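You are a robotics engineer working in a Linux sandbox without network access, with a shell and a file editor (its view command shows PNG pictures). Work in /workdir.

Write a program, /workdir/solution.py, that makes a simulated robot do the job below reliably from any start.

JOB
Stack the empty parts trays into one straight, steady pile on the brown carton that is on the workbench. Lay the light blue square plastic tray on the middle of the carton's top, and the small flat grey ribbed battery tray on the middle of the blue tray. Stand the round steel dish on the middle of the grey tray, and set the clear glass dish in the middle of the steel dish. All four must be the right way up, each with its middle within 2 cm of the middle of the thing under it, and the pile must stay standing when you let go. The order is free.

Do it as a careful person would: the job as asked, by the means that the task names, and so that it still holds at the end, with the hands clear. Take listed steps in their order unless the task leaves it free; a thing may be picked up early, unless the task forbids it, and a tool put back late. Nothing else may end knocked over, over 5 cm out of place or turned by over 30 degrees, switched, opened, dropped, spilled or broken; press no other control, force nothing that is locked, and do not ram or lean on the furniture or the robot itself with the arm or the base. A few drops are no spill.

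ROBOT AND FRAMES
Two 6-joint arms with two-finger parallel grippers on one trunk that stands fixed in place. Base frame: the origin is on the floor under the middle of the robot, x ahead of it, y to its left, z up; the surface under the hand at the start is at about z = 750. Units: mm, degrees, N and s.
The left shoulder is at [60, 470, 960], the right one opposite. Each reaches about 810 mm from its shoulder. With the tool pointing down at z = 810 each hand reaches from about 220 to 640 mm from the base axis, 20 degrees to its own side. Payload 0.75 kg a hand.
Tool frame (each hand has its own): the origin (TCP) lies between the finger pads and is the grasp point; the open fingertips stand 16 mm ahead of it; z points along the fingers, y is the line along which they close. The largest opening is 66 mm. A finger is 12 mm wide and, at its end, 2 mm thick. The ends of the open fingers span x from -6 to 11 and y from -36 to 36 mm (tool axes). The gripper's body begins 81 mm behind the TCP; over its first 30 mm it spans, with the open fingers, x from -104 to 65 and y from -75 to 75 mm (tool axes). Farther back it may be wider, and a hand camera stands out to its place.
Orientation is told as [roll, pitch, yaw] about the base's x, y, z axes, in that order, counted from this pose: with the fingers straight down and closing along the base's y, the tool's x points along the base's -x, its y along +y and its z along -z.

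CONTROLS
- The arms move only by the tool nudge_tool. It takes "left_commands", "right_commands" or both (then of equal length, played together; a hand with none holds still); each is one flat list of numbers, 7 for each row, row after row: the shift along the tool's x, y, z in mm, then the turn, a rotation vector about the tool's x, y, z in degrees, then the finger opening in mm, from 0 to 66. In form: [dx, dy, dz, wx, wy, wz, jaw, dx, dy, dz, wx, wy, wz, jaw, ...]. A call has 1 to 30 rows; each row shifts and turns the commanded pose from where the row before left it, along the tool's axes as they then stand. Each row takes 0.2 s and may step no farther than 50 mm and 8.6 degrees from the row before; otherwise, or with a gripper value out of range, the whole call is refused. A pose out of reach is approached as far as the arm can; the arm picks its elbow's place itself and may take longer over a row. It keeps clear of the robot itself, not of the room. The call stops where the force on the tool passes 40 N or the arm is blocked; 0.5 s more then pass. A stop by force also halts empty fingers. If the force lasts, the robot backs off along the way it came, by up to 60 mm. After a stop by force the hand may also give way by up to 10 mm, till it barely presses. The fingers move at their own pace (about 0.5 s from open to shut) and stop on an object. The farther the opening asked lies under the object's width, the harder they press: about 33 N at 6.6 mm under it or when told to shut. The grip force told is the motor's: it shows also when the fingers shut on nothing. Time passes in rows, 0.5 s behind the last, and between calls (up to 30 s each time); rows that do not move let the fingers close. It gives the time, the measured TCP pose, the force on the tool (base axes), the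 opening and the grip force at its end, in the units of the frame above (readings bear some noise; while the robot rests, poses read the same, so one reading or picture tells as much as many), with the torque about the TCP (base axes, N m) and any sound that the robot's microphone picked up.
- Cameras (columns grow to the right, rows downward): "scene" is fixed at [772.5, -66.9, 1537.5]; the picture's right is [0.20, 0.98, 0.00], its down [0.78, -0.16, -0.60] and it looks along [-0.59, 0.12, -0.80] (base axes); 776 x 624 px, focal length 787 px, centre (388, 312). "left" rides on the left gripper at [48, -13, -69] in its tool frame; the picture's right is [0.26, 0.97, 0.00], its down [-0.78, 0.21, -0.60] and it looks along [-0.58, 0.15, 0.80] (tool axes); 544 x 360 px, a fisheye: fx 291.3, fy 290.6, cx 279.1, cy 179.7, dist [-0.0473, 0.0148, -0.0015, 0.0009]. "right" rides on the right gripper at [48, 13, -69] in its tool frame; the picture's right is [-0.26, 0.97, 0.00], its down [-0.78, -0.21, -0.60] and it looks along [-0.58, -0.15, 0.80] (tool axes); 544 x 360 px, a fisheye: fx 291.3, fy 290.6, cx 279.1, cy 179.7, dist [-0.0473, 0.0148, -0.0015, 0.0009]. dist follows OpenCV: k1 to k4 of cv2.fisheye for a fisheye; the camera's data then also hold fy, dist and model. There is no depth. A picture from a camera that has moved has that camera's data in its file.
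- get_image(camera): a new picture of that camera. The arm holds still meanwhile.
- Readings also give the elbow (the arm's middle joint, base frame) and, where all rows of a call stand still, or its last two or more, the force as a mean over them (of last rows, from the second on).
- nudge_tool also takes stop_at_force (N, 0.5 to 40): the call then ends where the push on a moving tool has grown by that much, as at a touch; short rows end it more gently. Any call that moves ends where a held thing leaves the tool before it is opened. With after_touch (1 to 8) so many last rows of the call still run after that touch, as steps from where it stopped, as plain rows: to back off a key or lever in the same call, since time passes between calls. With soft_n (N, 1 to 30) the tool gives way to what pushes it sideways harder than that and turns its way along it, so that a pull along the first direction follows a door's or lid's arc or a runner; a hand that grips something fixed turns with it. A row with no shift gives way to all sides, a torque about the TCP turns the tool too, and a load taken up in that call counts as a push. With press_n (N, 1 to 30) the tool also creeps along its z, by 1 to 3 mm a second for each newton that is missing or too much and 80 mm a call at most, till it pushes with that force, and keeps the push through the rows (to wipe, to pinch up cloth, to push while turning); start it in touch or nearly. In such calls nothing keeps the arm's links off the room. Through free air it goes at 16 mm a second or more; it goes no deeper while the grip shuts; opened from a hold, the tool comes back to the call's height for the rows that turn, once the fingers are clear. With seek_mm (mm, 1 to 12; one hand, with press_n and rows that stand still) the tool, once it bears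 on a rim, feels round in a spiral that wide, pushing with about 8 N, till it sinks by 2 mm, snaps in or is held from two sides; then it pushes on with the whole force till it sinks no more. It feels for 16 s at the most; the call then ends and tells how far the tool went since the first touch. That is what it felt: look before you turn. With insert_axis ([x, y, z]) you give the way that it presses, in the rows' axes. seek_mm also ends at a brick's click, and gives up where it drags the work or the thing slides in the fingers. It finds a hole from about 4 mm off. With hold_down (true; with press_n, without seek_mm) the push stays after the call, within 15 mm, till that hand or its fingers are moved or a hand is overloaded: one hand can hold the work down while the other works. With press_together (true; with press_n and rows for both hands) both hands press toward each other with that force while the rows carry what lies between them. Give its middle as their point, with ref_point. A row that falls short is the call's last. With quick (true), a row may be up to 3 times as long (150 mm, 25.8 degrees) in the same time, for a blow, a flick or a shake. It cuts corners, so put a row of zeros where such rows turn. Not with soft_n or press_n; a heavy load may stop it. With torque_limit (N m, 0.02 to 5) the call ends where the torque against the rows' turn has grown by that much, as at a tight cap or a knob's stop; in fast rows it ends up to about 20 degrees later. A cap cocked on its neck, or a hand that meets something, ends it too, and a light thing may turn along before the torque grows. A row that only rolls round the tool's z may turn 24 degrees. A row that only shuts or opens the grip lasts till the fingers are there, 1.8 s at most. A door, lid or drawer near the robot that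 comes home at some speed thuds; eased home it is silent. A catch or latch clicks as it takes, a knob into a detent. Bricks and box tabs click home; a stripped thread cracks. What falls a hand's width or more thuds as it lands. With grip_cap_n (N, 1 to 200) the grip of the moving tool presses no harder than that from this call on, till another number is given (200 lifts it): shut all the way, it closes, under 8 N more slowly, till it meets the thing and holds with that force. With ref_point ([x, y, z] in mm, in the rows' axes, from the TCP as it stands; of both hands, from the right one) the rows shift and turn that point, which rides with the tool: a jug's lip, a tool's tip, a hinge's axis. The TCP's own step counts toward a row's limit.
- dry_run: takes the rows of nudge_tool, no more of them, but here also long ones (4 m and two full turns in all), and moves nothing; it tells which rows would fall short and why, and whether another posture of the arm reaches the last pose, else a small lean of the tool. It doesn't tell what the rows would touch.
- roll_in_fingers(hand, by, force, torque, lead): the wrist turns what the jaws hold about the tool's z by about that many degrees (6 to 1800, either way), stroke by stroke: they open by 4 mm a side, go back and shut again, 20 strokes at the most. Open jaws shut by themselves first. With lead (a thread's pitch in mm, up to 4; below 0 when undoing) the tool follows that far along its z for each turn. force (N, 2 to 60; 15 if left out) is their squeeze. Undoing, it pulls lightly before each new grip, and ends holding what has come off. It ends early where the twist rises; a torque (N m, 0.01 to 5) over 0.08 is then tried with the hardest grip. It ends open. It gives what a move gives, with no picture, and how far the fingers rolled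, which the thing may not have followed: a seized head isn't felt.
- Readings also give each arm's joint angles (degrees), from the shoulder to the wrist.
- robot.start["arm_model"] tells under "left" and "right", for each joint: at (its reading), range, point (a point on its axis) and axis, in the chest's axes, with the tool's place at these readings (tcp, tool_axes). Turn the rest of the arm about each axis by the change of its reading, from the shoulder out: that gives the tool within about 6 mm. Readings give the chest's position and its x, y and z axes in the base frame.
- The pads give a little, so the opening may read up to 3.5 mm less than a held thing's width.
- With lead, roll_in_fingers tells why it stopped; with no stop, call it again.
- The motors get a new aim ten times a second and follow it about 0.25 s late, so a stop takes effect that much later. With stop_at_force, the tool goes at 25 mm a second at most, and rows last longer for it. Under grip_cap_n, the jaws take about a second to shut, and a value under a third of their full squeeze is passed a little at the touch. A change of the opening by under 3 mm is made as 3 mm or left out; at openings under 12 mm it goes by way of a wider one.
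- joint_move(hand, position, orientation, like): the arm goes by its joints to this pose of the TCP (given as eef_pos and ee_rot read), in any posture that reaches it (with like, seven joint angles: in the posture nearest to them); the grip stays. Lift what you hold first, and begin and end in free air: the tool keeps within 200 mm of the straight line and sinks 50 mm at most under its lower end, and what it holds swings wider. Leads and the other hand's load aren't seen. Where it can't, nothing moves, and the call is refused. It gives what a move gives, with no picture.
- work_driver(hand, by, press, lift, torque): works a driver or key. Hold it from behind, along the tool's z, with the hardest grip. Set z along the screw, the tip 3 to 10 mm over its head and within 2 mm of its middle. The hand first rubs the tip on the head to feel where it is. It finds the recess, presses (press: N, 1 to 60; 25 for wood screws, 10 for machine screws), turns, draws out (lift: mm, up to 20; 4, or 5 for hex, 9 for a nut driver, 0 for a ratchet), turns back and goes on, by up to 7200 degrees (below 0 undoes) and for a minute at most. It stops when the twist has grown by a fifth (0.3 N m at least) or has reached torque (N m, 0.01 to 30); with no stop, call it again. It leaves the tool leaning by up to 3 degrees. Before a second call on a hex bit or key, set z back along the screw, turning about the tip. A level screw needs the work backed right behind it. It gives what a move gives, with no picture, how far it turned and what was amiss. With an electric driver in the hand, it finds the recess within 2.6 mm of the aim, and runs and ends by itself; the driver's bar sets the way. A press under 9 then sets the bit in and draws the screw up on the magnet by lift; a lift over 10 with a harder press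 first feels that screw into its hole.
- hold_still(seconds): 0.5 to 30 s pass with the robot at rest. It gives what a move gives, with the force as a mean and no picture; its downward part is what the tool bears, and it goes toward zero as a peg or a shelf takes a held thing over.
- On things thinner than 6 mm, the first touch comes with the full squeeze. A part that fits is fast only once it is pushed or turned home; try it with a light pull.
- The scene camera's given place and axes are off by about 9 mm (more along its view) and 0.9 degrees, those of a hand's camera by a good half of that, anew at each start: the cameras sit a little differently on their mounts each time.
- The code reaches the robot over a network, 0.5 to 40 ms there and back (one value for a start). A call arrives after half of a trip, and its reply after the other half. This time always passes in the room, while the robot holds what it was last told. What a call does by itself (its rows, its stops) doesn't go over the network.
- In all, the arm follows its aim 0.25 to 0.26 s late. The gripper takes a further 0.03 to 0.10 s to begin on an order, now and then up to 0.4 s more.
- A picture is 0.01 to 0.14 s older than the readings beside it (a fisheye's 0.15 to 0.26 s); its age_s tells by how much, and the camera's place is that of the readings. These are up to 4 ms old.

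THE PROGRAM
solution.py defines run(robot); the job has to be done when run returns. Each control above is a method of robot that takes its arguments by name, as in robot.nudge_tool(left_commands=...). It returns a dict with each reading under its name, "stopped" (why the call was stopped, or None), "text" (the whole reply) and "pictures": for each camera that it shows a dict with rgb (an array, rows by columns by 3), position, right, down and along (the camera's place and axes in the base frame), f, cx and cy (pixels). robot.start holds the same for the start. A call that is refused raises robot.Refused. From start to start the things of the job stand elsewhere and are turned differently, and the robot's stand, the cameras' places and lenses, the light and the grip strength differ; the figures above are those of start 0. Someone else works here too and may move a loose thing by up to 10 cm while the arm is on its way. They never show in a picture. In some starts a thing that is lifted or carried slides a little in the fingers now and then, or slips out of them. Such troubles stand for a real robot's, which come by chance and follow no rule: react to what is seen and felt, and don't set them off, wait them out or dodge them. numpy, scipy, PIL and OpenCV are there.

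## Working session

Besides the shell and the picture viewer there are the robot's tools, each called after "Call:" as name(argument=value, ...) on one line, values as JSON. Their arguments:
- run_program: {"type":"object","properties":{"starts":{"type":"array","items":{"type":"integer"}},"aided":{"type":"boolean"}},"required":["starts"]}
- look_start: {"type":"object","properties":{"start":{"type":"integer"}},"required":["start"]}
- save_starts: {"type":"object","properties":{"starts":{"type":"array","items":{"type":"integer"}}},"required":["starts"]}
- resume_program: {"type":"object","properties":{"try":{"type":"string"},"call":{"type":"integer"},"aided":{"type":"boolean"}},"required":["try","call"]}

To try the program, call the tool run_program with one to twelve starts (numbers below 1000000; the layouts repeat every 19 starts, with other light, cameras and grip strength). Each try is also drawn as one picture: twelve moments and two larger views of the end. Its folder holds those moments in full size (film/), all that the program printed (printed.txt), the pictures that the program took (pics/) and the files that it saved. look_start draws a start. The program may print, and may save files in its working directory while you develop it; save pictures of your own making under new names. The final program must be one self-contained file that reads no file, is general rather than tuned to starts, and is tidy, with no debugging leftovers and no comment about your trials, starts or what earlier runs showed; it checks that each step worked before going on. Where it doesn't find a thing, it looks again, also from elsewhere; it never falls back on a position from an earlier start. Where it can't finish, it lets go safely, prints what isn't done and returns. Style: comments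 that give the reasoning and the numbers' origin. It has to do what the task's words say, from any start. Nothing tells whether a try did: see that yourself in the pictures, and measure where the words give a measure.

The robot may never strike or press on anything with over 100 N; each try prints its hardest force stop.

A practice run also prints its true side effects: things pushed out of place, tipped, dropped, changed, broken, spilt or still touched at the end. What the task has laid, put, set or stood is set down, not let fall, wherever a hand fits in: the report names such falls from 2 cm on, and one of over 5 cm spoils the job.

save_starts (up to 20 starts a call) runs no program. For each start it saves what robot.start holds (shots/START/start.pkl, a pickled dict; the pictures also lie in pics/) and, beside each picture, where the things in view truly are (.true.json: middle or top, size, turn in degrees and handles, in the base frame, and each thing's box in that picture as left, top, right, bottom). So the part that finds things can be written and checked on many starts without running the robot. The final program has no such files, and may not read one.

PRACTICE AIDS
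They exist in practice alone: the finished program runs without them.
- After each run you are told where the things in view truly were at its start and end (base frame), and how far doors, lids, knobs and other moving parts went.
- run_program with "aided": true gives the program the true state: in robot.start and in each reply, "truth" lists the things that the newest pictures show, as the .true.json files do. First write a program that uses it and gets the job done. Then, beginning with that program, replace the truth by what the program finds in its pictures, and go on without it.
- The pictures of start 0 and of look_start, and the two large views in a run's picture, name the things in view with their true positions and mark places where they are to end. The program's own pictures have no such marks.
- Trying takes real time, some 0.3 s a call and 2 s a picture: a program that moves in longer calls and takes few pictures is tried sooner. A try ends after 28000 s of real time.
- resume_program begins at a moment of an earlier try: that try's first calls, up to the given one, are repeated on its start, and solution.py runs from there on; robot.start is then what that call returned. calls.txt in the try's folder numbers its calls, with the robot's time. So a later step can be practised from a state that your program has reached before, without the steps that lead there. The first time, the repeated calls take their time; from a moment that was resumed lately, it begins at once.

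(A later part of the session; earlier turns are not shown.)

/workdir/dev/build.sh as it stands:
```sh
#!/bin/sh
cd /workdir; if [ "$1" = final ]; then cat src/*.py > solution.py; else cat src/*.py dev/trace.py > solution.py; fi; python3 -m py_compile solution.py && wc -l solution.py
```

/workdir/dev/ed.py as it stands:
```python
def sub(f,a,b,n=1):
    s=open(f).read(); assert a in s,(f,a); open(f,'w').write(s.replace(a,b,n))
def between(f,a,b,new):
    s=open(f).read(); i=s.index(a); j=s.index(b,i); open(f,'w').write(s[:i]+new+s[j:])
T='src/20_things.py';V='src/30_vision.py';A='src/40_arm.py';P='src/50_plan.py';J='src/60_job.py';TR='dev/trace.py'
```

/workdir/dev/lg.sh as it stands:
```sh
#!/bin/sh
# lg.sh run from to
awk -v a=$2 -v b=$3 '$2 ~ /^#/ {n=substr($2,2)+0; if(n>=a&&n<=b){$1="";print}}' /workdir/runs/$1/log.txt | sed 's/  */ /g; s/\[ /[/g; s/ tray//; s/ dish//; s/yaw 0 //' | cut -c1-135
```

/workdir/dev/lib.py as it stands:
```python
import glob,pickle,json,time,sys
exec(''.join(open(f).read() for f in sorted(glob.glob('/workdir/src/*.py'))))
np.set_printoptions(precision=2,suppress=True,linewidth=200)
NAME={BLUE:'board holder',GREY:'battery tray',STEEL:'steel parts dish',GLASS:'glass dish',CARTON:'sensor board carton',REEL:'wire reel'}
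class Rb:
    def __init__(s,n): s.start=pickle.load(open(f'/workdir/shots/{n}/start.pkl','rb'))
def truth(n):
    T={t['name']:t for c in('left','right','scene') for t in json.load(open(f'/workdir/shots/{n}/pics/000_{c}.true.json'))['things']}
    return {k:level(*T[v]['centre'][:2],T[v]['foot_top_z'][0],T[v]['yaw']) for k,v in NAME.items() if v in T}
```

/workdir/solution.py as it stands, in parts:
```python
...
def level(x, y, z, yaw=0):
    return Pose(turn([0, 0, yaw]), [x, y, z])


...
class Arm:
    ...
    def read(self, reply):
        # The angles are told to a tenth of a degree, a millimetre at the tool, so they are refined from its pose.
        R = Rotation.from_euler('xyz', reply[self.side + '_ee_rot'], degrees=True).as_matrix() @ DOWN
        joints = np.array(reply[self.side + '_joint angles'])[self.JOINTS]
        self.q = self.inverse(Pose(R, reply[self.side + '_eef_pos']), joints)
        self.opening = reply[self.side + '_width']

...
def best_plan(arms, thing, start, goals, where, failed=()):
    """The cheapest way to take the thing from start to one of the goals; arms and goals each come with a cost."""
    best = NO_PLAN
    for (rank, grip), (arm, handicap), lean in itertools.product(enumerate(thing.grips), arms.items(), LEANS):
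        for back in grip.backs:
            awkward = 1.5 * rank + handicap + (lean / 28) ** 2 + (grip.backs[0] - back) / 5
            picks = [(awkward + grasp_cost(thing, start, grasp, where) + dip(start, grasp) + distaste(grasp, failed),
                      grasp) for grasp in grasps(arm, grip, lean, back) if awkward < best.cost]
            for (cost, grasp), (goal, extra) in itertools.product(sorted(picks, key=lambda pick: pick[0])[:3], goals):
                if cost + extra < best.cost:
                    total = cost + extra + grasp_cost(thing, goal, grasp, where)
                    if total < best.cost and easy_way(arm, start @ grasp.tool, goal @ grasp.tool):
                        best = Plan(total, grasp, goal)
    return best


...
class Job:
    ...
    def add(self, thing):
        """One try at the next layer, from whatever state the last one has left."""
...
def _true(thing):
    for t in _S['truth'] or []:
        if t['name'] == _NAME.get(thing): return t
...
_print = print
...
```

```bash
cd /workdir && sh dev/lg.sh 040_start322 44 80; echo; sh dev/lg.sh 040_start323 48 100; cat /tmp/sw_steel.txt /tmp/sw_glass.txt
```

```text
 #44 track grey 0.75 0.87 s0 [0.1 -1.2 1.4 -0.6 0.3 -0.6] err [1.9 -0.4 1.4] yaw -0 tilt 0.7/0 sp0.5
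 #46 track grey 0.73 0.83 s0 [-0.1 0.5 0.6 -0.3 0. -0.2] err [1.4 2.1 0.6] yaw -1 tilt 0.3/0 sp0.6
 #47 move touch [0.5 -0.5 1.4 0.1 -0.2 -0.1]
 #48 jaw 30 41.8 30.7 bias [0. 0. -0.3 0.7 -0. -1.1]
 #50 hold grey 0.72 0.66 s0 [0.8 -0.1 -0. -0.7 0.1 -0. ] err [1.1 2.2 -0.2] yaw -1 tilt 0.6/0 sp0.6
 #50 hold+ grey 0.72 0.66 s0 [0.9 -0.1 -0.1 -0.8 0. -0. ] err [1.2 2.2 -0.3] yaw -1 tilt 0.7/0 sp0.7
 #50 vantage [0. -50. 50.]
 #53 hold grey 0.71 0.66 s0 [0.6 0.5 -0.2 -0.5 -0.4 0.1] err [0.8 3.3 0.2] yaw -0 tilt 0.4/1 sp0.6
 #53 hold+ grey 0.75 0.69 s1 [2.5 1.8 -2.1 0.5 -1.4 0.3] err [2.7 4.5 -1.7] tilt 1.1/1 sp0.7
 #53 track blue 0.78 0.38 s0 [1.1 3. 0.6 0.3 0. -0.4] err [1. 3.8 0.6] yaw -0 tilt 0.3/0 sp0.9
 #53 line_up
 #54 move [0.1 -1.4 -1.7 -0.3 0.4 0. ]
 #55 hold grey 0.69 0.66 s0 [0.6 0.4 -0.2 -0.5 -0.3 0.1] err [0.9 3.2 0.2] yaw -0 tilt 0.5/1 sp0.6
 #55 hold+ grey 0.74 0.69 s1 [2.5 1.8 -2.1 0.5 -1.5 0.2] err [2.7 4.5 -1.8] yaw -0 tilt 1.0/1 sp0.7
 #55 track blue 0.70 0.21 s1 [-0.7 -0.7 0.8 -0.1 -0.3 -0.2] err [0.2 3.1 0.8] yaw -0 tilt 0.3/0 sp0.7
 #58 hold grey 0.69 0.66 s0 [0.6 0.4 -0.2 -0.5 -0.3 0.1] err [0.2 3.3 0.6] yaw -0 tilt 0.2/0 sp0.7
 #58 hold+ grey 0.76 0.69 s1 [2.5 1.8 -2.1 0.6 -1.4 0.3] err [2.1 4.6 -1.3] yaw -0 tilt 1.3/0 sp0.7
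 #58 track blue 0.80 0.29 s1 [-0.1 -0.1 0.9 -0.1 -0.2 0.2] err [0.1 3. 0.9] yaw -0 tilt 0.2/0 sp0.6
 #60 hold grey 0.75 0.69 s0 [0.1 0.1 -0.1 0.1 -0.1 0. ] err [2.1 4.4 -1.3] tilt 0.3/2 sp0.6
 #60 hold+ grey 0.75 0.69 s0 [0.2 0.1 -0.2 0.1 -0.1 0.1] err [2.2 4.5 -1.4] tilt 0.3/2 sp0.7
 #60 track blue 0.80 0.30 s1 [-0. -0.1 0.7 -0. -0.1 0.2] err [0. 2.9 0.7] tilt 0.1/0 sp0.6
 #60 lower
 #61 move touch [1.6 0.1 2.6 0.4 -0.5 0.2]
 #62 hold grey 0.68 0.58 s1 [0.6 0.6 0.4 -0.7 0.8 -0.2] err [3.3 4.7 -1.2] tilt 0.5/1 sp0.9
 #62 hold+ grey 0.73 0.57 s1 [-0.8 -0.4 1.7 -1.6 1.6 -0.3] err [2. 3.8 0.2] yaw -0 tilt 1.8/1 sp0.8
 #62 let_go
 #64 jaw 47.8 47.8 0.2 bias [0. 0. -0.3 0.7 -0. -1.1]
 #65 inspect_pile
 #66 move [0. -1.2 -3.8 -0.3 0.2 -0.2]
 #68 sight carton 0.81 0.73 z750 err [0.6 2. 0. ] yaw -0 tilt 0.6/0 | 0.44 0.80 z750 err [-2.4 -11.5 -4.2] yaw -1 tilt 10.3/0
 #68 track blue 0.76 0.87 s0 [0.1 0.1 0.6 -0.4 0.2 -0.1] err [-0.2 2. 0.6] yaw -0 tilt 0.4/0 sp0.8
 #68 track grey 0.70 1.00 s3 [-1.4 -2.4 0.3 -1. 1. 0.6] err [0.6 3.5 -0.2] tilt 1.4/0 sp1.0
 #68 PILE carto [444. 76. 750.] t0 blue [444. 73. 800.] t0 grey [444. 70. 809.] t0
 #68 PLAN steel right 2.1 g0 lean 14 [428. -33. 44. 48.] [553. 6. 50. -69.] goal [444.6 73.4 816.5] 104
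 #68 inspect_pile
 #70 sight carton 0.81 0.73 z750 err [-0.4 3. 0.6] yaw -0 tilt 0.5/0 | 0.45 0.62 z750 err [-19.9 7.5 -0.8] yaw 90 tilt 1.2/0
 #70 track blue 0.89 0.82 s0 [0.1 0.1 0.7 -0.3 0.4 0.2] err [-0.4 2.7 0.7] yaw -0 tilt 0.5/0 sp0.9
 #70 track grey 0.71 1.00 s2 [-0. -0.3 0.6 -1. 1. -0.2] err [0.4 3.9 0.1] tilt 1.4/0 sp1.0
 #70 PILE carto [444. 76. 750.] t0 blue [444. 73. 800.] t0 grey [444. 70. 809.] t0
 #72 sight steel 0.87 1.00 z750 err [1.3 1.8 -0.3] tilt 0.6/0
 #72 PLAN steel right 2.1 g0 lean 14 [425. -33. 44. 49.] [554. 6. 50. -69.] goal [444.3 73.8 816.5] 104
 #72 pick
 #75 track steel 0.86 0.72 s0 [-1.7 0. 0.8 0.1 -0.1 0. ] err [-0.7 1.8 0.3] tilt 0.1/0 sp0.7
 #77 track steel 0.85 0.79 s0 [0.1 -0.3 0.6 0. 0. 0. ] err [-0.6 1.5 0.1] tilt 0.0/0 sp0.6
 #78 move touch [0.4 0.8 -1. 0. 0.1 -0. ]
 #79 jaw 0 1.0 31.4 bias [-0. 0.2 -0.5 1.1 0.3 -1.2]

 #48 track grey 0.73 0.68 s1 [-0. -0.1 2.1 -0.4 0.2 0.2] err [-2.8 -0.6 2.1] tilt 0.4/0 sp0.4
 #49 move touch [1.7 -1.4 2.5 -0.7 -0.2 0.2]
 #50 jaw 9.5 21.8 33.1 bias [0.4 0.3 -0.4 -1.2 1.3 0.4]
 #52 move [-0.1 0.4 2.8 -0.1 -0. 0.2]
 #53 hold grey 0.72 0.51 s1 [-2. 0. 0.4 0.3 0.2 -0.5] err [-2.7 0. 0.5] tilt 0.6/0 sp0.4
 #53 hold+ grey 0.71 0.61 s1 [-0. 0.3 -3. 0.8 -3. -0. ] err [-1. 0.3 -2.9] yaw 1 tilt 3.4/0 sp0.4
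 #53 vantage [0. -25. 50.]
 #57 hold grey 0.63 0.50 s1 [-1.8 -0.1 0.3 0.4 0.4 -0.8] err [-2.6 0.1 0.1] tilt 0.2/1 sp0.4
 #57 hold* grey 0.68 0.54 s1 [0.3 -0. -3.4 1.6 -2.8 -0.3] err [-0.8 0.2 -3.6] yaw 1 tilt 3.5/1 sp0.4
 #57 track blue 0.91 0.48 s0 [-0.3 0.1 0.7 0.1 -0.1 0.1] err [-2.7 -0.7 0.7] yaw 1 tilt 0.1/0 sp0.5
 #57 line_up
 #59 hold grey 0.65 0.50 s1 [-1.7 -0. 0.3 0.2 0.5 -0.5] err [-1.7 0.3 0.4] tilt 0.1/0 sp0.4
 #59 hold+ grey 0.65 0.50 s0 [-1.8 -0.1 0.4 0.3 0.9 -0.9] err [-1.8 0.2 0.5] tilt 0.5/0 sp0.5
 #59 track blue 0.82 0.39 s0 [0.1 0.6 0.3 -0. -0. 0. ] err [-2.7 -0.1 0.3] yaw 1 tilt 0.0/0 sp0.5
 #61 hold grey 0.59 0.50 s1 [-1.6 -0.1 0.7 0.5 -0.2 -0.6] err [-1.8 -0.3 0.3] tilt 0.5/0 sp0.4
 #61 hold* grey 0.70 0.60 s1 [0.5 0.3 -2.9 1. -4. -0. ] err [0. -0. -3.4] yaw 1 tilt 4.3/0 sp0.4
 #61 track blue 0.82 0.50 s0 [-0.2 -0.5 0.5 -0.1 -0.2 -0. ] err [-2.9 -0.6 0.5] tilt 0.2/0 sp0.4
 #66 hold grey 0.61 0.60 s0 [0. 0. -0.2 -0.1 -0.1 0. ] err [-0.7 -0.2 -4. ] yaw 1 tilt 0.1/4 sp0.4
 #66 hold* grey 0.63 0.60 s0 [1.5 -0. 0.7 -0.1 -2.7 -0.2] err [0.5 -0.2 -3.1] tilt 2.6/4 sp0.4
 #66 track blue 0.82 0.46 s0 [-0.2 0.2 0.5 -0.1 -0.1 0. ] err [-3.1 -0.4 0.5] yaw 1 tilt 0.1/0 sp0.4
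 #66 lower
 #67 move touch [-0. -0.4 0.4 -0.2 -0.3 -0. ]
 #68 move touch [1.5 -1.5 3. -0.3 -0.4 -0. ]
 #69 hold grey 0.59 0.51 s2 [-0.5 -0.4 2.2 -1.6 0.2 -0.2] err [-0.9 -0.4 -2. ] tilt 1.8/1 sp0.5
 #69 hold* grey 0.78 0.50 s2 [-1.5 0.1 3.8 -0.2 2.5 -0.4] err [-1.7 -0. -0.4] tilt 2.3/1 sp0.4
 #69 let_go
 #71 jaw 27.8 27.7 0.2 bias [0.4 0.3 -0.4 -1.2 1.3 0.4]
 #72 inspect_pile
 #75 sight carton 0.70 0.83 z750 err [-3.6 0.9 -0.3] tilt 0.4/0 | 0.54 0.86 z750 err [10.4 -1.1 -4.5] yaw -0 tilt 2.4/0
 #75 track blue 0.88 0.86 s0 [-0. -0. -1. -0.2 0.1 -0.2] err [-2.8 -0.8 -1. ] tilt 0.2/0 sp0.7
 #75 track grey 0.73 1.00 s2 [0.8 0.2 -2.3 0. 0.2 0.3] err [-1.8 -2.3 -2.8] tilt 0.2/0 sp0.9
 #75 PILE carto [420. 50. 750.] t0 blue [421. 51. 800.] t0 grey [421. 51. 809.] t0
 #75 PLAN steel right 1.0 g0 lean 5 [385. -30. 41. 30.] [533. -6. 50. -59.] goal [419.1 48.7 816.5] 75
 #75 inspect_pile
 #78 sight carton 0.71 0.76 z750 err [-1.1 1.6 0. ] yaw -3 tilt 1.8/0 | 0.53 0.93 z750 err [-4.9 -8.1 -2.3] yaw -4 tilt 10.5/0
 #78 track blue 0.88 0.91 s0 [-0. 1.9 -0.8 -0. 0.1 0. ] err [-2.2 -0.7 -0.8] yaw -0 tilt 0.1/0 sp0.7
 #78 track grey 0.73 1.00 s2 [-0. 3.1 -2.3 -0. 0.4 0.2] err [-1.3 0.9 -2.8] yaw -0 tilt 0.4/0 sp0.9
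 #78 PILE carto [420. 50. 750.] t0 blue [421. 51. 800.] t0 grey [421. 51. 809.] t0
 #80 sight steel 0.82 1.00 z750 err [-2.2 -2.7 -1.2] tilt 0.4/0
 #80 PLAN steel right 1.1 g0 lean 5 [384. -30. 41. 30.] [536. -6. 51. -59.] goal [419.7 51.9 816.5] 75
 #80 pick
 #83 track steel 0.84 0.83 s0 [-0.4 -0.9 0.1 0.3 0.2 0. ] err [-2.1 -3. -0.4] tilt 0.4/0 sp0.7
 #85 track steel 0.83 0.80 s0 [-0. 0.1 1.1 0.1 0.3 0. ] err [-1.7 -2.9 0.6] tilt 0.3/0 sp0.7
 #86 move touch [1.2 0.9 0.4 0.1 0.1 -0.1]
 #87 jaw 0 1.1 32.9 bias [0.5 0.3 -0.5 -1.2 0.9 -2. ]
 #88 move [1.8 2. 0.6 0.1 -0. -0.4]
 #89 hold steel 0.88 0.52 s1 [0.5 0.4 -0. -0.7 -0.7 0. ] err [-0.9 -2.9 0.3] tilt 1.0/1 sp0.9
 #89 hold+ steel 0.88 0.52 s0 [0.8 -0. -0.6 -1.4 -0.7 -0.1] err [-0.6 -3.2 -0.3] tilt 1.5/1 sp1.5
 #89 vantage [12.5 -21.7 50. ]
 #92 hold steel 0.82 0.52 s1 [-0.2 0.7 0.1 0.9 -0.8 0.1] err [0.2 -0.6 -0.6] tilt 0.2/1 sp0.9
 #92 hold+ steel 0.82 0.52 s0 [0.2 0.9 -0.2 0.9 -1.1 0.1] err [0.5 -0.4 -0.9] tilt 0.1/1 sp1.5
 #92 track blue 0.86 0.40 s0 [0.6 0.1 -0.5 0.2 0.1 -0.3] err [-1.6 -0.7 -0.5] yaw -0 tilt 0.2/0 sp0.6
 #92 line_up
 #95 hold steel 0.84 0.52 s1 [-0.3 0.7 0. 0.9 -0.6 0.1] err [-0.4 -0.2 -0.4] tilt 0.3/1 sp0.9
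 #95 hold+ steel 0.85 0.52 s0 [0. 1. -0.3 0.9 -0.9 0.1] err [-0.1 -0. -0.7] tilt 0.2/1 sp1.5
 #95 track blue 0.85 0.30 s1 [-0.1 -1.1 -0.6 0.1 0.1 0.2] err [-1.7 -1.7 -0.6] yaw -0 tilt 0.1/0 sp0.6
 #97 hold steel 0.83 0.52 s1 [-0.3 0.8 0.2 1. -0.6 0.1] err [-0.5 -1.1 0.1] tilt 0.3/1 sp0.9
 #97 hold+ steel 0.83 0.52 s0 [-0.1 1. -0. 1.2 -0.8 0.2] err [-0.3 -0.9 -0.1] tilt 0.5/1 sp1.5
 #97 track blue 0.82 0.33 s0 [0.2 -0.1 -0.4 0.2 0.1 -0.1] err [-1.6 -1.8 -0.4] yaw -0 tilt 0.2/0 sp0.6
 #97 lower
 #98 move touch [0.2 -0.9 3.6 -0. 0.2 -0. ]
 #99 hold steel 0.81 0.51 s2 [-0.1 0.7 0.8 1.5 -1.5 0. ] err [-0.4 -0.4 0. ] tilt 0.8/2 sp0.9
 #99 hold+ steel 0.80 0.51 s1 [0.4 1. 0.3 1.8 -1.9 0.1] err [-0. -0.1 -0.4] tilt 1.2/2 sp1.5
 #99 let_go
steel dish 980 none 0 >8 0 >5 0 detour 0
glass dish 731 none 0 >8 0 >5 0 detour 0
```

```bash
cd /workdir && sh dev/lg.sh 040_start322 0 44 | grep -v "hold\|track\|move"; echo; sh dev/lg.sh 040_start323 0 50 | grep -v "hold\|move"
```

```text
 #3 sight carton 0.88 1.00 z750 err [-11.2 -15.3 10.4] yaw 1 tilt 1.2/0 | 0.61 1.00 z750 err [3.6 -13.6 7.1] yaw 1 tilt 1.4/0
 #3 sight blue 0.62 1.00 z790 err [-17.2 -5.6 -0.8] yaw 1 tilt 1.6/0 | 0.53 1.00 z750 err [-48.2 34.4 -43.3] yaw -87 tilt 6.6/0
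 #3 sight grey 0.84 1.00 z750 err [-19. -12.5 0. ] tilt 0.1/0 | 0.57 1.00 z750 err [245.7 4.7 -8.3] yaw 82 tilt 10.1/0
 #3 sight steel 0.74 1.00 z750 err [-10. -17.9 11.5] tilt 3.3/0
 #3 sight glass 0.69 1.00 z750 err [-17.1 -10.2 3.7] tilt 0.4/0 | 0.57 0.57 z750 err [265.4 -496.2 -0.9] yaw 0 tilt 0.1/0
 #3 PLAN blue left 4.4 g0 lean 5 [402. -6. 47. 73.] [513. -4. 61. 41.] goal [432.3 60.5 800. ] -0
 #3 inspect_pile
 #5 sight carton 0.72 0.97 z750 err [-2.7 13.6 -6.5] yaw 2 tilt 2.6/0 | 0.47 0.97 z750 err [-23.2 -5.2 -1.7] yaw -89 tilt 1.4/0
 #5 PILE carto [444. 76. 750.] t0
 #7 sight blue 0.80 1.00 z790 err [4.1 3.5 -1.4] yaw 1 tilt 1.2/0 | 0.59 1.00 z750 err [40.2 -0.4 -32. ] yaw -89 tilt 0.8/0
 #7 PLAN blue left 5.3 g0 lean 14 [445. 9. 41. -32.] [508. 2. 50. -6.] goal [448.4 79.7 800. ] -45
 #7 pick
 #18 jaw 0 2.9 31.2 bias [0.1 -0.2 0.1 -0.1 -2.4 -0.6]
 #20 vantage [0. 75. 50.]
 #23 line_up
 #28 lower
 #30 let_go
 #32 jaw 12.9 13.0 0.0 bias [0.1 -0.2 0.1 -0.1 -2.4 -0.6]
 #33 inspect_pile
 #36 sight carton 0.77 0.80 z750 err [7.4 2.6 -0.4] yaw 1 tilt 0.2/0 | 0.47 0.81 z750 err [46.2 -29.9 -6.9] yaw -44 tilt 11.2/0
 #36 PILE carto [444. 76. 750.] t0 blue [444. 73. 800.] t0
 #36 PLAN grey right 3.4 g0 lean 29 [449. -43. 38. 91.] [561. -8. 44. 15.] goal [452.3 75.9 808.5] 45
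 #36 inspect_pile
 #39 sight carton 0.81 0.72 z750 err [3.6 -1.5 -2.1] yaw -1 tilt 0.7/0 | 0.42 0.60 z750 err [-16. 4.6 -2.8] yaw 89 tilt 1.5/0
 #39 PILE carto [444. 76. 750.] t0 blue [444. 73. 800.] t0
 #41 sight grey 0.85 1.00 z750 err [1. 0.3 -1.4] tilt 0.7/0 | 0.51 1.00 z750 err [1.1 20.9 -1.8] yaw 0 tilt 0.6/0
 #41 PLAN grey right 3.1 g0 lean 29 [446. -43. 37. 91.] [555. -9. 43. 18.] goal [443.8 73.8 808.5] 44
 #41 pick

 #3 sight carton 0.91 1.00 z750 err [-14.8 3.2 -3.2] yaw -0 tilt 0.5/0 | 0.59 1.00 z750 err [4.2 3.4 -2.5] tilt 0.2/0
 #3 sight blue 0.73 1.00 z790 err [-15.9 3.6 -3.4] tilt 2.7/0 | 0.45 1.00 z750 err [-40.8 2.6 -40. ] yaw 90 tilt 0.5/0
 #3 sight grey 0.82 1.00 z750 err [-20.8 -1. -9.4] tilt 1.9/0 | 0.51 1.00 z750 err [-16.5 25.1 -0.1] yaw 3 tilt 1.7/0
 #3 sight steel 0.77 1.00 z750 err [-14. 4.9 -0.2] tilt 0.7/0
 #3 sight glass 0.89 1.00 z750 err [-14.4 4.3 -0.3] tilt 0.3/0 | 0.41 1.00 z750 err [227.6 -480.5 4.5] yaw 0 tilt 0.5/0
 #3 PLAN blue left 5.3 g0 lean 5 [334. -7. 39. 61.] [502. -3. 59. 38.] goal [404.9 53.2 800. ] -0
 #3 inspect_pile
 #5 sight carton 0.71 0.97 z750 err [-1.4 -7.4 1.6] tilt 1.5/0 | 0.47 0.91 z750 err [-14.2 -7.9 0.9] yaw 0 tilt 2.0/0
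 #5 PILE carto [420. 50. 750.] t0
 #7 sight blue 0.85 1.00 z790 err [-3.1 0.3 -0.9] yaw -0 tilt 1.2/0 | 0.63 1.00 z750 err [31.8 -6.4 -32.2] yaw 90 tilt 0.8/0
 #7 PLAN blue left 5.3 g0 lean 5 [408. 4. 46. -40.] [518. -3. 62. 39.] goal [416.3 47.5 800. ] -90
 #7 pick
 #10 track blue 0.85 0.71 s0 [-0.6 -1.8 -0.4 0.1 -0.2 0.1] err [-2. -0.6 -0.4] tilt 0.2/0 sp0.3
 #13 track blue 0.75 0.70 s0 [0.4 0.2 0.2 0.1 -0.2 0.2] err [-1.8 -0.2 0.2] tilt 0.3/0 sp0.3
 #15 jaw 0 2.8 33.0 bias [0.3 0.2 -0.4 -1. 1.1 0.2]
 #17 vantage [37.5 65. 50. ]
 #20 track carton 0.86 0.29 s0 [1.5 1.9 0. 0.1 -0. 0.2] err [-2.1 -0.6 0. ] yaw -0 tilt 0.1/0 sp1.4
 #20 line_up
 #22 track carton 0.78 0.21 s0 [-0.1 0.6 0.9 0. -0.2 0. ] err [-2.4 -0. 0.9] tilt 0.2/0 sp0.9
 #25 track carton 0.71 0.20 s0 [-0.3 0.2 0.7 0.1 -0.1 -0. ] err [-2.6 0.2 0.7] yaw -0 tilt 0.2/0 sp1.0
 #25 lower
 #27 let_go
 #29 jaw 12.8 12.9 0.0 bias [0.3 0.2 -0.4 -1. 1.1 0.2]
 #30 inspect_pile
 #33 sight carton 0.70 0.82 z750 err [-2.6 -0.1 0.6] tilt 0.4/0 | 0.54 0.86 z750 err [11.2 -2. -3.6] yaw -0 tilt 2.6/0
 #33 track blue 0.84 1.00 s0 [0.8 -0.5 -1. -0.2 0.1 -0.2] err [-2.4 -1.1 -1. ] tilt 0.2/0 sp0.7
 #33 PILE carto [420. 50. 750.] t0 blue [421. 51. 800.] t0
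 #33 PLAN grey left 4.8 g1 lean 5 [574. 5. 70. -71.] [530. 4. 65. -53.] goal [418.5 49.8 808.5] 0
 #33 inspect_pile
 #35 sight carton 0.65 0.83 z750 err [-3.2 0.1 0.2] yaw -0 tilt 0.5/0 | 0.51 0.86 z750 err [11.3 -1.8 -3.2] tilt 2.7/0
 #35 track blue 0.84 1.00 s0 [-0. -0.1 -1.1 -0.3 0.1 0.1] err [-2.4 -0.7 -1.1] tilt 0.3/0 sp0.7
 #35 PILE carto [420. 50. 750.] t0 blue [421. 51. 800.] t0
 #38 sight grey 0.82 1.00 z750 err [-2.7 -2. -3.2] yaw -0 tilt 0.4/0 | 0.51 1.00 z750 err [-2.9 -21.7 -2.2] tilt 0.6/0
 #38 PLAN grey left 4.4 g1 lean 5 [572. 5. 70. -71.] [529. 4. 65. -53.] goal [418.5 50.2 808.5] 0
 #38 pick
 #42 track grey 0.76 0.73 s1 [-0.1 1.5 1.7 -0.5 0.5 0. ] err [-2.7 -0.6 1.7] yaw -0 tilt 0.7/0 sp0.4
 #48 track grey 0.73 0.68 s1 [-0. -0.1 2.1 -0.4 0.2 0.2] err [-2.8 -0.6 2.1] tilt 0.4/0 sp0.4
 #50 jaw 9.5 21.8 33.1 bias [0.4 0.3 -0.4 -1.2 1.3 0.4]
```

```bash
cd /workdir && cat > /tmp/e.py <<'E'
exec(open('dev/ed.py').read())
sub(P,"awkward = 1.5 * rank +","awkward = 3 * rank +")
E
python3 /tmp/e.py; cat > dev/inject_r.py <<'E'


# ---- development: resume with the blue tray already on the carton ----
_run0 = run
def run(robot):
    class R:
        def __getattr__(s, k): return getattr(robot, k)
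    r = R(); start = dict(robot.start); start['pictures'] = {}
    for c in ('left', 'right', 'scene'):
        o = robot.get_image(camera=c); start['pictures'][c] = o['pictures'][c]; start.update({k: v for k, v in o.items() if k != 'pictures'})
    _print('arm_model' in start)
    r.start = start; _S['truth'] = start['truth']; _S['k'] = 2
    t = _true(BLUE); c = _true(CARTON)
    _survey = Job.survey
    def survey(self, view, thing):
        if thing is BLUE and BLUE not in self.pile:
            self.where[BLUE] = level(*t['centre'][:2], 800, t['yaw']); self.where[CARTON] = level(*c['centre'][:2], 750, c['yaw']); self.pile.append(BLUE); self.handled.add(BLUE); self.lost.discard(CARTON)
            return True
        return _survey(self, view, thing) or thing is CARTON
    Job.survey = survey
    _run0(r)
E
sh dev/build.sh && cat dev/inject_r.py >> solution.py; tail -3 runs/039_start322/calls.txt | cut -c1-150; sed -n 79,83p runs/039_start323/calls.txt | cut -c1-150
export OMP_NUM_THREADS=1; (timeout 2400 python3 dev/sweep.py grey 1 > /tmp/sw_grey.txt 2>&1 &)
```

```text
1552 solution.py
98 158.5 s get_image
99 160.0 s get_image
100 163.4 s nudge_tool
79 147.8 s nudge_tool
80 147.8 s get_image
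81 150.9 s nudge_tool
82 153.5 s nudge_tool
83 153.5 s get_image
```

Call:
resume_program(try="039_start323", call=81, aided=true)

```text
start 323: the program ran to its end; ended at 333 s after 125 calls; force stops 0; side effects: none; picture: runs/041_start323/film.png
truly, at the start (base frame, mm): board holder middle [400.0, 270.0, 797.0], turned 180.0 degrees; sensor board carton middle [420.0, 50.0, 775.0], turned 180.0 degrees; battery tray middle [298.0, -72.0, 754.0], turned 180.0 degrees; steel parts dish middle [381.0, -229.0, 763.0], turned 95.0 degrees; glass dish middle [296.0, 124.0, 766.0], turned 165.0 degrees; solder wire dispenser middle [486.0, -128.0, 758.0], turned 2.0 degrees; wire reel middle [400.0, 270.0, 770.0], turned 180.0 degrees; sensor board middle [570.0, -130.0, 756.0], turned -96.0 degrees; controller board middle [570.0, 0.0, 758.0], turned -83.0 degrees; cross screwdriver middle [590.0, 185.0, 765.0], turned -175.0 degrees; fume extractor switch middle [703.0, -163.0, 883.0], turned to -12.0 degrees (shut -12.0, open 12.0); soldering iron middle [677.0, -240.0, 794.0], turned -90.0 degrees; soldering iron cord middle [571.0, -338.0, 757.0]; extractor rotor middle [728.0, -120.0, 815.0], turned to 0.0 degrees (shut 0.0, open 360.0); fume extractor middle [735.0, -120.0, 824.0], turned -90.0 degrees; antistatic brush middle [672.0, 110.0, 756.0], turned -172.0 degrees
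truly, at the end (base frame, mm): board holder middle [420.0, 51.0, 807.0], turned 179.0 degrees; sensor board carton middle [420.0, 50.0, 775.0], turned 180.0 degrees; battery tray middle [424.0, 51.0, 813.0], turned 89.0 degrees; steel parts dish middle [427.0, 54.0, 830.0], turned 170.0 degrees; glass dish middle [427.0, 54.0, 848.0], turned 64.0 degrees; wire reel middle [400.0, 270.0, 770.0], turned 180.0 degrees; cartridge fuse middle [495.0, -500.0, 753.0], turned -11.0 degrees; cartridge fuse middle [495.0, -550.0, 753.0], turned -11.0 degrees; magnifying glass middle [570.0, 500.0, 759.0], turned -160.0 degrees; soldering iron cord middle [571.0, -338.0, 757.0]; rechargeable battery middle [600.0, -440.0, 757.0], turned 180.0 degrees; usb stick middle [538.0, -591.0, 754.0], turned -110.0 degrees; solder wire dispenser middle [486.0, -128.0, 758.0], turned 2.0 degrees; leather desk pad middle [374.0, -738.0, 751.0], turned -179.0 degrees; cross screwdriver middle [590.0, 185.0, 765.0], turned -175.0 degrees; rechargeable battery middle [600.0, -600.0, 757.0], turned 180.0 degrees
truly, parts that move: fume extractor switch turns from -12 (shut) to 12 (open) degrees: -12 at the start, -12 to -12 on the way, -12 at the end; extractor rotor turns from 0 (shut) to 360 (open) degrees: 0 at the start, 0 to 0 on the way, 0 at the end
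True
Trouble: the grey tray is no longer under the hand.
```

```bash
cd /workdir && sh dev/lg.sh 041_start323 0 62 | grep -v "hold+"
```

```text
 #1 sight carton 0.90 1.00 z750 err [-14.8 3.2 -2.9] yaw -0 tilt 0.4/0 | 0.59 1.00 z750 err [-17.1 23.6 -8.8] yaw -2 tilt 7.1/0
 #1 sight grey 0.75 1.00 z750 err [-21.7 -1.3 -9.2] tilt 2.7/0 | 0.51 1.00 z750 err [-16.8 -16.4 -1.9] yaw 1 tilt 3.6/0
 #1 sight steel 0.78 1.00 z750 err [-14.1 4.9 -0.2] tilt 0.8/0
 #1 sight glass 0.90 1.00 z750 err [-14.4 4.3 -0.2] tilt 0.3/0 | 0.41 1.00 z750 err [227.6 -480.4 4.5] yaw 0 tilt 0.5/0
 #1 PLAN grey right 3.9 g0 lean 29 [422. 25. 63. -144.] [543. 25. 48. -54.] goal [420. 51. 808.5] -91
 #1 inspect_pile
 #3 sight carton 0.77 0.65 z750 err [0.7 2.8 0.5] yaw -3 tilt 1.8/0 | 0.54 0.76 z750 err [17.2 -9.2 -3.3] yaw 86 tilt 9.0/0
 #3 track blue 0.81 0.97 s0 [-0. 0.7 -0.4 0.1 0. 0.1] err [-1.3 0.8 -0.4] yaw -0 tilt 0.1/0 sp0.7
 #3 PILE carto [420. 50. 750.] t0 blue [420. 51. 800.] t0
 #5 sight grey 0.78 1.00 z750 err [-3.8 -3.7 -0.2] yaw -0 tilt 0.3/0 | 0.46 1.00 z750 err [-3.5 -24. -0.5] yaw -0 tilt 0.4/0
 #5 PLAN grey right 3.9 g0 lean 29 [430. 24. 65. -145.] [543. 25. 48. -53.] goal [418.7 51.8 808.5] -91
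 #5 pick
 #8 track grey 0.59 0.86 s0 [-0.1 3.1 0.7 0.2 -0.6 -0.5] err [-4.3 -0.4 0.7] yaw -1 tilt 0.7/0 sp0.7
 #11 track grey 0.56 0.82 s0 [0.1 0.2 0.7 0.2 -0.3 -0.1] err [-4.5 -0.1 0.7] yaw -1 tilt 0.4/0 sp0.7
 #11 PRINT Trouble: the grey is no longer under the hand.
 #11 PLAN grey right 4.6 g0 lean 29 [432. 25. 65. -144.] [543. 25. 48. -53.] goal [418.7 51.8 808.5] -91
 #11 inspect_pile
 #12 move [2.3 3.3 0.3 0.9 -0.9 0.4]
 #14 sight carton 0.76 0.69 z750 err [-2.9 -1.5 -1.5] yaw -0 tilt 0.1/0 | 0.58 0.62 z750 err [13.8 -16.5 -1.3] yaw -90 tilt 10.7/0
 #14 track blue 0.79 1.00 s0 [0.1 0.3 -0.9 -0. 0. -0.1] err [-2.2 -0.1 -0.9] yaw -0 tilt 0.1/0 sp0.7
 #14 PILE carto [420. 50. 750.] t0 blue [420. 51. 800.] t0
 #16 sight grey 0.75 1.00 z750 err [-4.6 -2.2 0.3] yaw -0 tilt 0.8/0 | 0.45 1.00 z750 err [-4.3 -22.3 1.1] tilt 0.5/0
 #16 PLAN grey right 4.5 g0 lean 29 [431. 24. 65. -145.] [541. 25. 48. -53.] goal [417.8 50.9 808.5] -91
 #16 pick
 #17 move [2.5 1.2 10.6 1.1 -1.2 -0.1]
 #19 track grey 0.62 0.93 s0 [1. 2.2 0.6 0.4 -0.4 -0.6] err [-3.6 -0.1 0.6] yaw -1 tilt 0.6/0 sp0.6
 #25 track grey 0.57 0.82 s0 [-0.3 0. 0.4 0.2 -0.3 0.1] err [-4.3 -0.2 0.4] yaw -1 tilt 0.3/0 sp0.7
 #26 move touch [0.4 -0.3 1.7 -0.1 0.1 -0.2]
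 #27 jaw 30 41.7 33.0 bias [0.5 0.3 -0.4 -1.1 0.9 -2.3]
 #28 move [0.2 -2. -4.2 -0.7 -0.1 -0.1]
 #29 hold grey 0.77 0.66 s0 [0.5 -0.1 0.6 -0.1 0.6 -0.1] err [-3.5 -1.4 0.3] yaw -1 tilt 0.9/1 sp0.7
 #29 vantage [-21.7 -12.5 50. ]
 #30 move [0.9 1.8 -1.8 -0.2 0.2 0.2]
 #33 hold grey 0.73 0.66 s0 [-0.1 -0.4 0.3 0.2 0.2 -0. ] err [-1.4 0.9 -0.6] yaw -0 tilt 0.7/1 sp0.7
 #33 track blue 0.78 0.44 s0 [-0.7 -0. -0.9 0.3 0. -0.1] err [-2.9 -0.1 -0.9] yaw -0 tilt 0.3/0 sp0.7
 #33 line_up
 #35 hold grey 0.71 0.66 s0 [-0.2 -0.5 0.4 0.4 0.2 -0.1] err [-2.3 -0.1 -0.7] yaw -0 tilt 0.4/0 sp0.7
 #35 track blue 0.84 0.35 s1 [-0.1 -0.3 -0.7 0.2 -0.1 -0. ] err [-2.9 -0.4 -0.7] yaw -0 tilt 0.2/0 sp0.6
 #40 hold grey 0.71 0.66 s0 [-0.1 -0.5 0.4 0.4 0.3 -0.1] err [-1.8 0.6 -0.6] yaw -0 tilt 0.5/1 sp0.7
 #40 track blue 0.81 0.42 s0 [0. 0.3 -0.1 0.2 0.1 -0.1] err [-2.9 -0.1 -0.1] yaw -1 tilt 0.2/0 sp0.5
 #40 lower
 #41 move touch [1.5 0.9 3.4 0.4 -0.3 -0. ]
 #42 hold grey 0.81 0.57 s0 [-0.1 1.2 0.4 -0.2 0.6 0. ] err [-2.3 1.7 -0.9] yaw -0 tilt 0.2/1 sp0.7
 #42 let_go
 #44 jaw 47.7 47.6 0.0 bias [0.5 0.3 -0.4 -1.1 0.9 -2.3]
 #45 inspect_pile
 #46 move [0.6 -0.5 -4.6 -0.5 0.1 -0. ]
 #48 sight carton 0.76 0.67 z750 err [-3.1 -2.5 -1.3] yaw -0 tilt 0.1/0 | 0.47 0.71 z750 err [31.2 17. 1. ] yaw 89 tilt 5.8/0
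 #48 track blue 0.83 0.84 s0 [0.1 0.1 -0.8 0. 0.1 0.1] err [-2.3 -0.8 -0.8] yaw -0 tilt 0.1/0 sp0.7
 #48 track grey 0.63 1.00 s4 [3.9 -1. -3.2 -0.3 0.3 -0.2] err [0.3 1. -3.7] yaw -1 tilt 0.4/0 sp1.0
 #48 PILE carto [420. 50. 750.] t0 blue [420. 51. 800.] t0 grey [423. 51. 809.] t0
 #48 PLAN steel right 1.1 g0 lean 5 [382. -30. 41. 32.] [539. -6. 52. -57.] goal [423.3 52. 816.5] 73
 #48 inspect_pile
 #50 sight carton 0.77 0.67 z750 err [-1.3 -2.2 -0.9] yaw -0 tilt 0.1/0 | 0.65 0.64 z750 err [15.9 4.4 -14. ] yaw -1 tilt 8.4/0
 #50 track blue 0.81 0.77 s0 [-0.1 0.1 -1. -0. 0.1 0. ] err [-0.9 -0.8 -1. ] yaw -0 tilt 0.1/0 sp0.7
 #50 track grey 0.62 1.00 s3 [0. -0. -3.4 -0.3 0.3 0. ] err [1.7 1. -3.9] yaw -0 tilt 0.4/0 sp1.0
 #50 PILE carto [420. 50. 750.] t0 blue [420. 51. 800.] t0 grey [423. 51. 809.] t0
 #51 move [1.8 6.5 10. 1.1 -1. -0.5]
 #52 sight steel 0.84 1.00 z750 err [-1. -1.6 -1.7] tilt 0.3/0
 #52 PLAN steel right 1.1 g0 lean 5 [386. -30. 41. 30.] [539. -6. 52. -57.] goal [424.7 52. 816.5] 74
 #52 pick
 #55 track steel 0.83 0.83 s0 [-0.5 -0.5 0.6 0.1 0.2 0. ] err [-0.6 -1.6 0.1] tilt 0.2/0 sp0.7
 #61 track steel 0.83 0.79 s0 [0.2 0.1 1.1 0.1 0.1 0. ] err [-0.3 -1.4 0.6] tilt 0.1/0 sp0.7
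 #62 move touch [0.9 -2.7 -1. -0.4 0.1 0.1]
```

Call:
resume_program(try="039_start322", call=100, aided=true)

```text
start 322: the program ran to its end; ended at 338 s after 123 calls; force stops 0; side effects: none; picture: runs/042_start322/film.png
truly, at the start (base frame, mm): board holder middle [500.0, 320.0, 797.0], turned 180.0 degrees; sensor board carton middle [444.0, 76.0, 775.0], turned 89.0 degrees; battery tray middle [412.0, -94.0, 754.0], turned 180.0 degrees; steel parts dish middle [448.0, -278.0, 763.0], turned -87.0 degrees; glass dish middle [374.0, 256.0, 766.0], turned -60.0 degrees; solder wire dispenser middle [586.0, -78.0, 758.0], turned 2.0 degrees; sensor board middle [670.0, -80.0, 756.0], turned -96.0 degrees; wire reel middle [500.0, 320.0, 770.0], turned 180.0 degrees; soldering iron cord middle [671.0, -288.0, 757.0]; controller board middle [670.0, 50.0, 758.0], turned -83.0 degrees; soldering iron middle [777.0, -190.0, 794.0], turned -90.0 degrees; fume extractor switch middle [803.0, -113.0, 883.0], turned to -12.0 degrees (shut -12.0, open 12.0); cartridge fuse middle [595.0, -450.0, 753.0], turned -11.0 degrees
truly, at the end (base frame, mm): board holder middle [445.0, 75.0, 807.0], turned 134.0 degrees; sensor board carton middle [444.0, 76.0, 775.0], turned 89.0 degrees; battery tray middle [446.0, 78.0, 813.0], turned -136.0 degrees; steel parts dish middle [446.0, 80.0, 830.0], turned 17.0 degrees; glass dish middle [446.0, 80.0, 848.0], turned -116.0 degrees; wire reel middle [500.0, 320.0, 770.0], turned 180.0 degrees; cartridge fuse middle [595.0, -450.0, 753.0], turned -11.0 degrees; cartridge fuse middle [595.0, -500.0, 753.0], turned -11.0 degrees; leather desk pad middle [474.0, -688.0, 751.0], turned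 -179.0 degrees; usb stick middle [639.0, -541.0, 754.0], turned -110.0 degrees; magnifying glass middle [670.0, 550.0, 759.0], turned -160.0 degrees; soldering iron cord middle [671.0, -288.0, 757.0]; rechargeable battery middle [700.0, -390.0, 757.0], turned 180.0 degrees
truly, parts that move: fume extractor switch turns from -12 (shut) to 12 (open) degrees: -12 at the start, -12 to -12 on the way, -12 at the end; extractor rotor turns from 0 (shut) to 360 (open) degrees: 0 at the start, 0 to 0 on the way, 0 at the end; temperature knob turns from 0 (shut) to 240 (open) degrees: 0 at the start, 0 to 0 on the way, 0 at the end; soldering station switch turns from -12 (shut) to 12 (open) degrees: -12 at the start, -12 to -12 on the way, -12 at the end
True
```

```bash
cd /workdir && sh dev/lg.sh 042_start322 0 52 | grep -v "PILE\|sight carton"; cat /tmp/sw_grey.txt
```

```text
 #1 sight grey 0.82 1.00 z750 err [-17.7 -11.1 0.9] tilt 0.7/0 | 0.57 1.00 z750 err [230.8 -56.4 -8. ] yaw 86 tilt 10.1/0
 #1 sight steel 0.74 1.00 z750 err [-9.6 -18. 12.2] tilt 3.0/0
 #1 sight glass 0.69 1.00 z750 err [-17.1 -10.2 3.7] tilt 0.5/0 | 0.57 0.57 z750 err [265.3 -496.2 -0.9] yaw 0 tilt 0.1/0
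 #1 PLAN grey right 6.1 g1 lean 29 [484. -39. 45. 91.] [554. -9. 43. 17.] goal [445. 75. 808.5] 44
 #1 inspect_pile
 #3 track blue 0.71 1.00 s1 [0.1 -0.3 0.4 -0.8 0.5 -0. ] err [0.8 -0.1 0.4] yaw -0 tilt 0.9/0 sp0.9
 #5 sight grey 0.79 1.00 z750 err [2.8 0.8 -3.9] tilt 1.2/0 | 0.53 1.00 z750 err [3.7 20.2 -2.9] yaw -0 tilt 0.4/0
 #6 PLAN grey right 8.3 g1 lean 5 [547. -5. 63. 58.] [497. -4. 52. 42.] goal [470. -140. 750.] 0
 #6 pick
 #9 track grey 0.74 0.69 s1 [-2.6 -0.6 2.4 -0.4 0.3 -0.4] err [0.4 -0.2 2.4] yaw -0 tilt 0.5/0 sp0.3
 #15 track grey 0.75 0.64 s0 [0.1 0.1 1. -0.6 0.3 -0.1] err [1. 0.7 1. ] yaw -0 tilt 0.7/0 sp0.4
 #16 move touch [0. 0.1 1.2 -0. 0. 0.1]
 #17 jaw 9.5 21.8 30.8 bias [-0.1 0.1 -0.4 0.5 0.2 -0.7]
 #18 move [-0.8 -0.8 -2.7 -0.2 0.2 0. ]
 #19 hold grey 0.79 0.43 s0 [0.3 -0.1 0.4 -0.3 0.3 0.1] err [1.2 1.3 0.7] tilt 0.7/0 sp0.4
 #19 hold+ grey 0.80 0.43 s0 [0.2 -0.1 0.5 -0.7 0.6 -0. ] err [1.1 1.3 0.8] yaw -0 tilt 1.2/0 sp0.5
 #19 set_aside
 #20 move [-1.5 -1.7 -1. -0.1 -0.2 0.1]
 #23 hold grey 0.78 0.43 s0 [0.3 -0.1 0.3 -0.5 0.3 0.1] err [1.7 1.4 -0.2] yaw -0 tilt 0.4/1 sp0.4
 #23 hold+ grey 0.79 0.43 s0 [0.2 -0.1 0.4 -0.8 0.5 0. ] err [1.6 1.4 -0.1] yaw -0 tilt 0.1/1 sp0.5
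 #23 lower
 #24 move touch [1.2 1.1 3.8 0.4 -0.3 -0.1]
 #25 hold grey 0.79 0.43 s0 [0.3 -0.2 0.3 -0.5 0.3 0.1] err [1.3 1.2 0.9] yaw -0 tilt 0.5/1 sp0.4
 #25 hold+ grey 0.80 0.43 s0 [0.2 -0.1 0.4 -0.9 0.7 0. ] err [1.2 1.2 1. ] yaw -0 tilt 0.1/1 sp0.5
 #25 let_go
 #27 jaw 27.8 27.8 0.0 bias [-0.1 0.1 -0.4 0.5 0.2 -0.7]
 #28 PLAN grey right 3.2 g0 lean 29 [445. -43. 32. 83.] [557. -9. 43. 19.] goal [445.7 74.8 808.5] 44
 #28 inspect_pile
 #31 track blue 0.72 1.00 s1 [-0.3 -0.1 0.6 -0.7 0.5 0.1] err [0.9 0.5 0.6] yaw -1 tilt 0.9/0 sp0.8
 #33 sight grey 0.85 1.00 z750 err [1.9 1.4 -1.5] yaw -0 tilt 0.8/0 | 0.50 1.00 z750 err [2.4 22.2 -2.3] yaw -0 tilt 0.5/0
 #33 PLAN grey right 3.3 g0 lean 29 [444. -43. 32. 82.] [558. -10. 44. 19.] goal [445.8 75.4 808.5] 43
 #33 pick
 #36 track grey 0.76 0.88 s0 [-0.4 -0.2 0.8 -0.5 0.2 -0.6] err [2.6 1.9 0.8] yaw -1 tilt 0.5/0 sp0.5
 #40 track grey 0.75 0.82 s0 [0.1 0.1 0.8 -0.2 -0. -0.1] err [2.2 2.9 0.8] yaw -1 tilt 0.2/0 sp0.6
 #41 move touch [3.9 2.2 4.4 0.4 -0.8 -0.1]
 #42 jaw 30 41.8 31.1 bias [0.1 0.1 -0.5 0.5 0.1 -0.3]
 #44 hold grey 0.70 0.72 s4 [-4.2 -0.1 -2.2 -0.5 0.2 -0.2] err [1.9 3.2 0.8] yaw -0 tilt 1.0/1 sp0.5
 #44 hold+ grey 0.72 0.72 s1 [-4.4 -0.1 -2.1 -0.5 0.3 -0.2] err [1.8 3.2 0.9] yaw -0 tilt 0.9/1 sp0.6
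 #44 vantage [-43.3 25. 50. ]
 #47 hold grey 0.57 0.71 s3 [-2.6 -2.7 -2.3 -0.9 -0.2 -0.1] err [-0.1 3.9 0.7] yaw -0 tilt 0.4/0 sp0.5
 #47 hold* grey 0.68 0.73 s2 [-0.7 -1.7 -4.5 0.5 -1.6 -0. ] err [1.7 4.9 -1.5] yaw -0 tilt 2.0/0 sp0.6
 #47 track blue 0.84 0.42 s0 [-2.1 2.2 0.3 0. -0.2 0.4] err [-1.3 2.6 0.3] yaw -0 tilt 0.2/0 sp0.8
 #47 line_up
 #49 hold grey 0.70 0.73 s0 [-0.1 -0.1 -0. 0.2 0. -0. ] err [1.2 4.3 -2.7] yaw -1 tilt 0.1/2 sp0.5
 #49 hold+ grey 0.70 0.73 s0 [-0.1 -0.1 0. 0.3 0. 0. ] err [1.2 4.3 -2.7] yaw -1 tilt 0.2/2 sp0.6
 #49 track blue 0.78 0.15 s0 [-0. 0.2 0.2 0.1 -0. 0.1] err [-1.4 2.8 0.2] yaw -0 tilt 0.1/0 sp0.9
grey tray 728 none 2 >8 13 >5 136 detour 146
  203 (499,-120) y171 cost 9.3 detour 1 near carton 3 ('right', 2)
  204 (434,-49) y-178 cost 8.3 detour 1 near carton 12 ('right', 1)
  204 (455,-49) y172 cost 9.5 detour 1 near carton 11 ('right', 1)
  204 (268,-44) y-175 cost 9.1 detour 1 near glass dish 3 ('left', 1)
  205 (489,-22) y174 cost 8.9 detour 1 near carton 3 ('right', 2)
  214 (554,-66) y177 cost 8.5 detour 0 near carton 14 ('right', 1)
  214 (520,-62) y-179 cost 8.9 detour 0 near carton 8 ('right', 1)
  215 (542,-22) y-172 cost 8.1 detour 0 near carton 33 ('right', 1)
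  215 (525,-15) y-179 cost 12.9 detour 1 near carton 16 ('right', 2)
  215 (506,-14) y171 cost 20.5 detour 1 near carton 3 ('right', 2)
  215 (562,-5) y-179 cost 20.3 detour 0 near carton 37 ('right', 2)
  215 (537,7) y171 cost inf detour 0 near carton 12 None
  215 (596,-12) y-179 cost 15.7 detour 1 near carton 68 ('right', 2)
  215 (572,12) y178 cost inf detour 0 near carton 34 None
  216 (518,-89) y173 cost 10.5 detour 1 near carton 9 ('right', 2)
```

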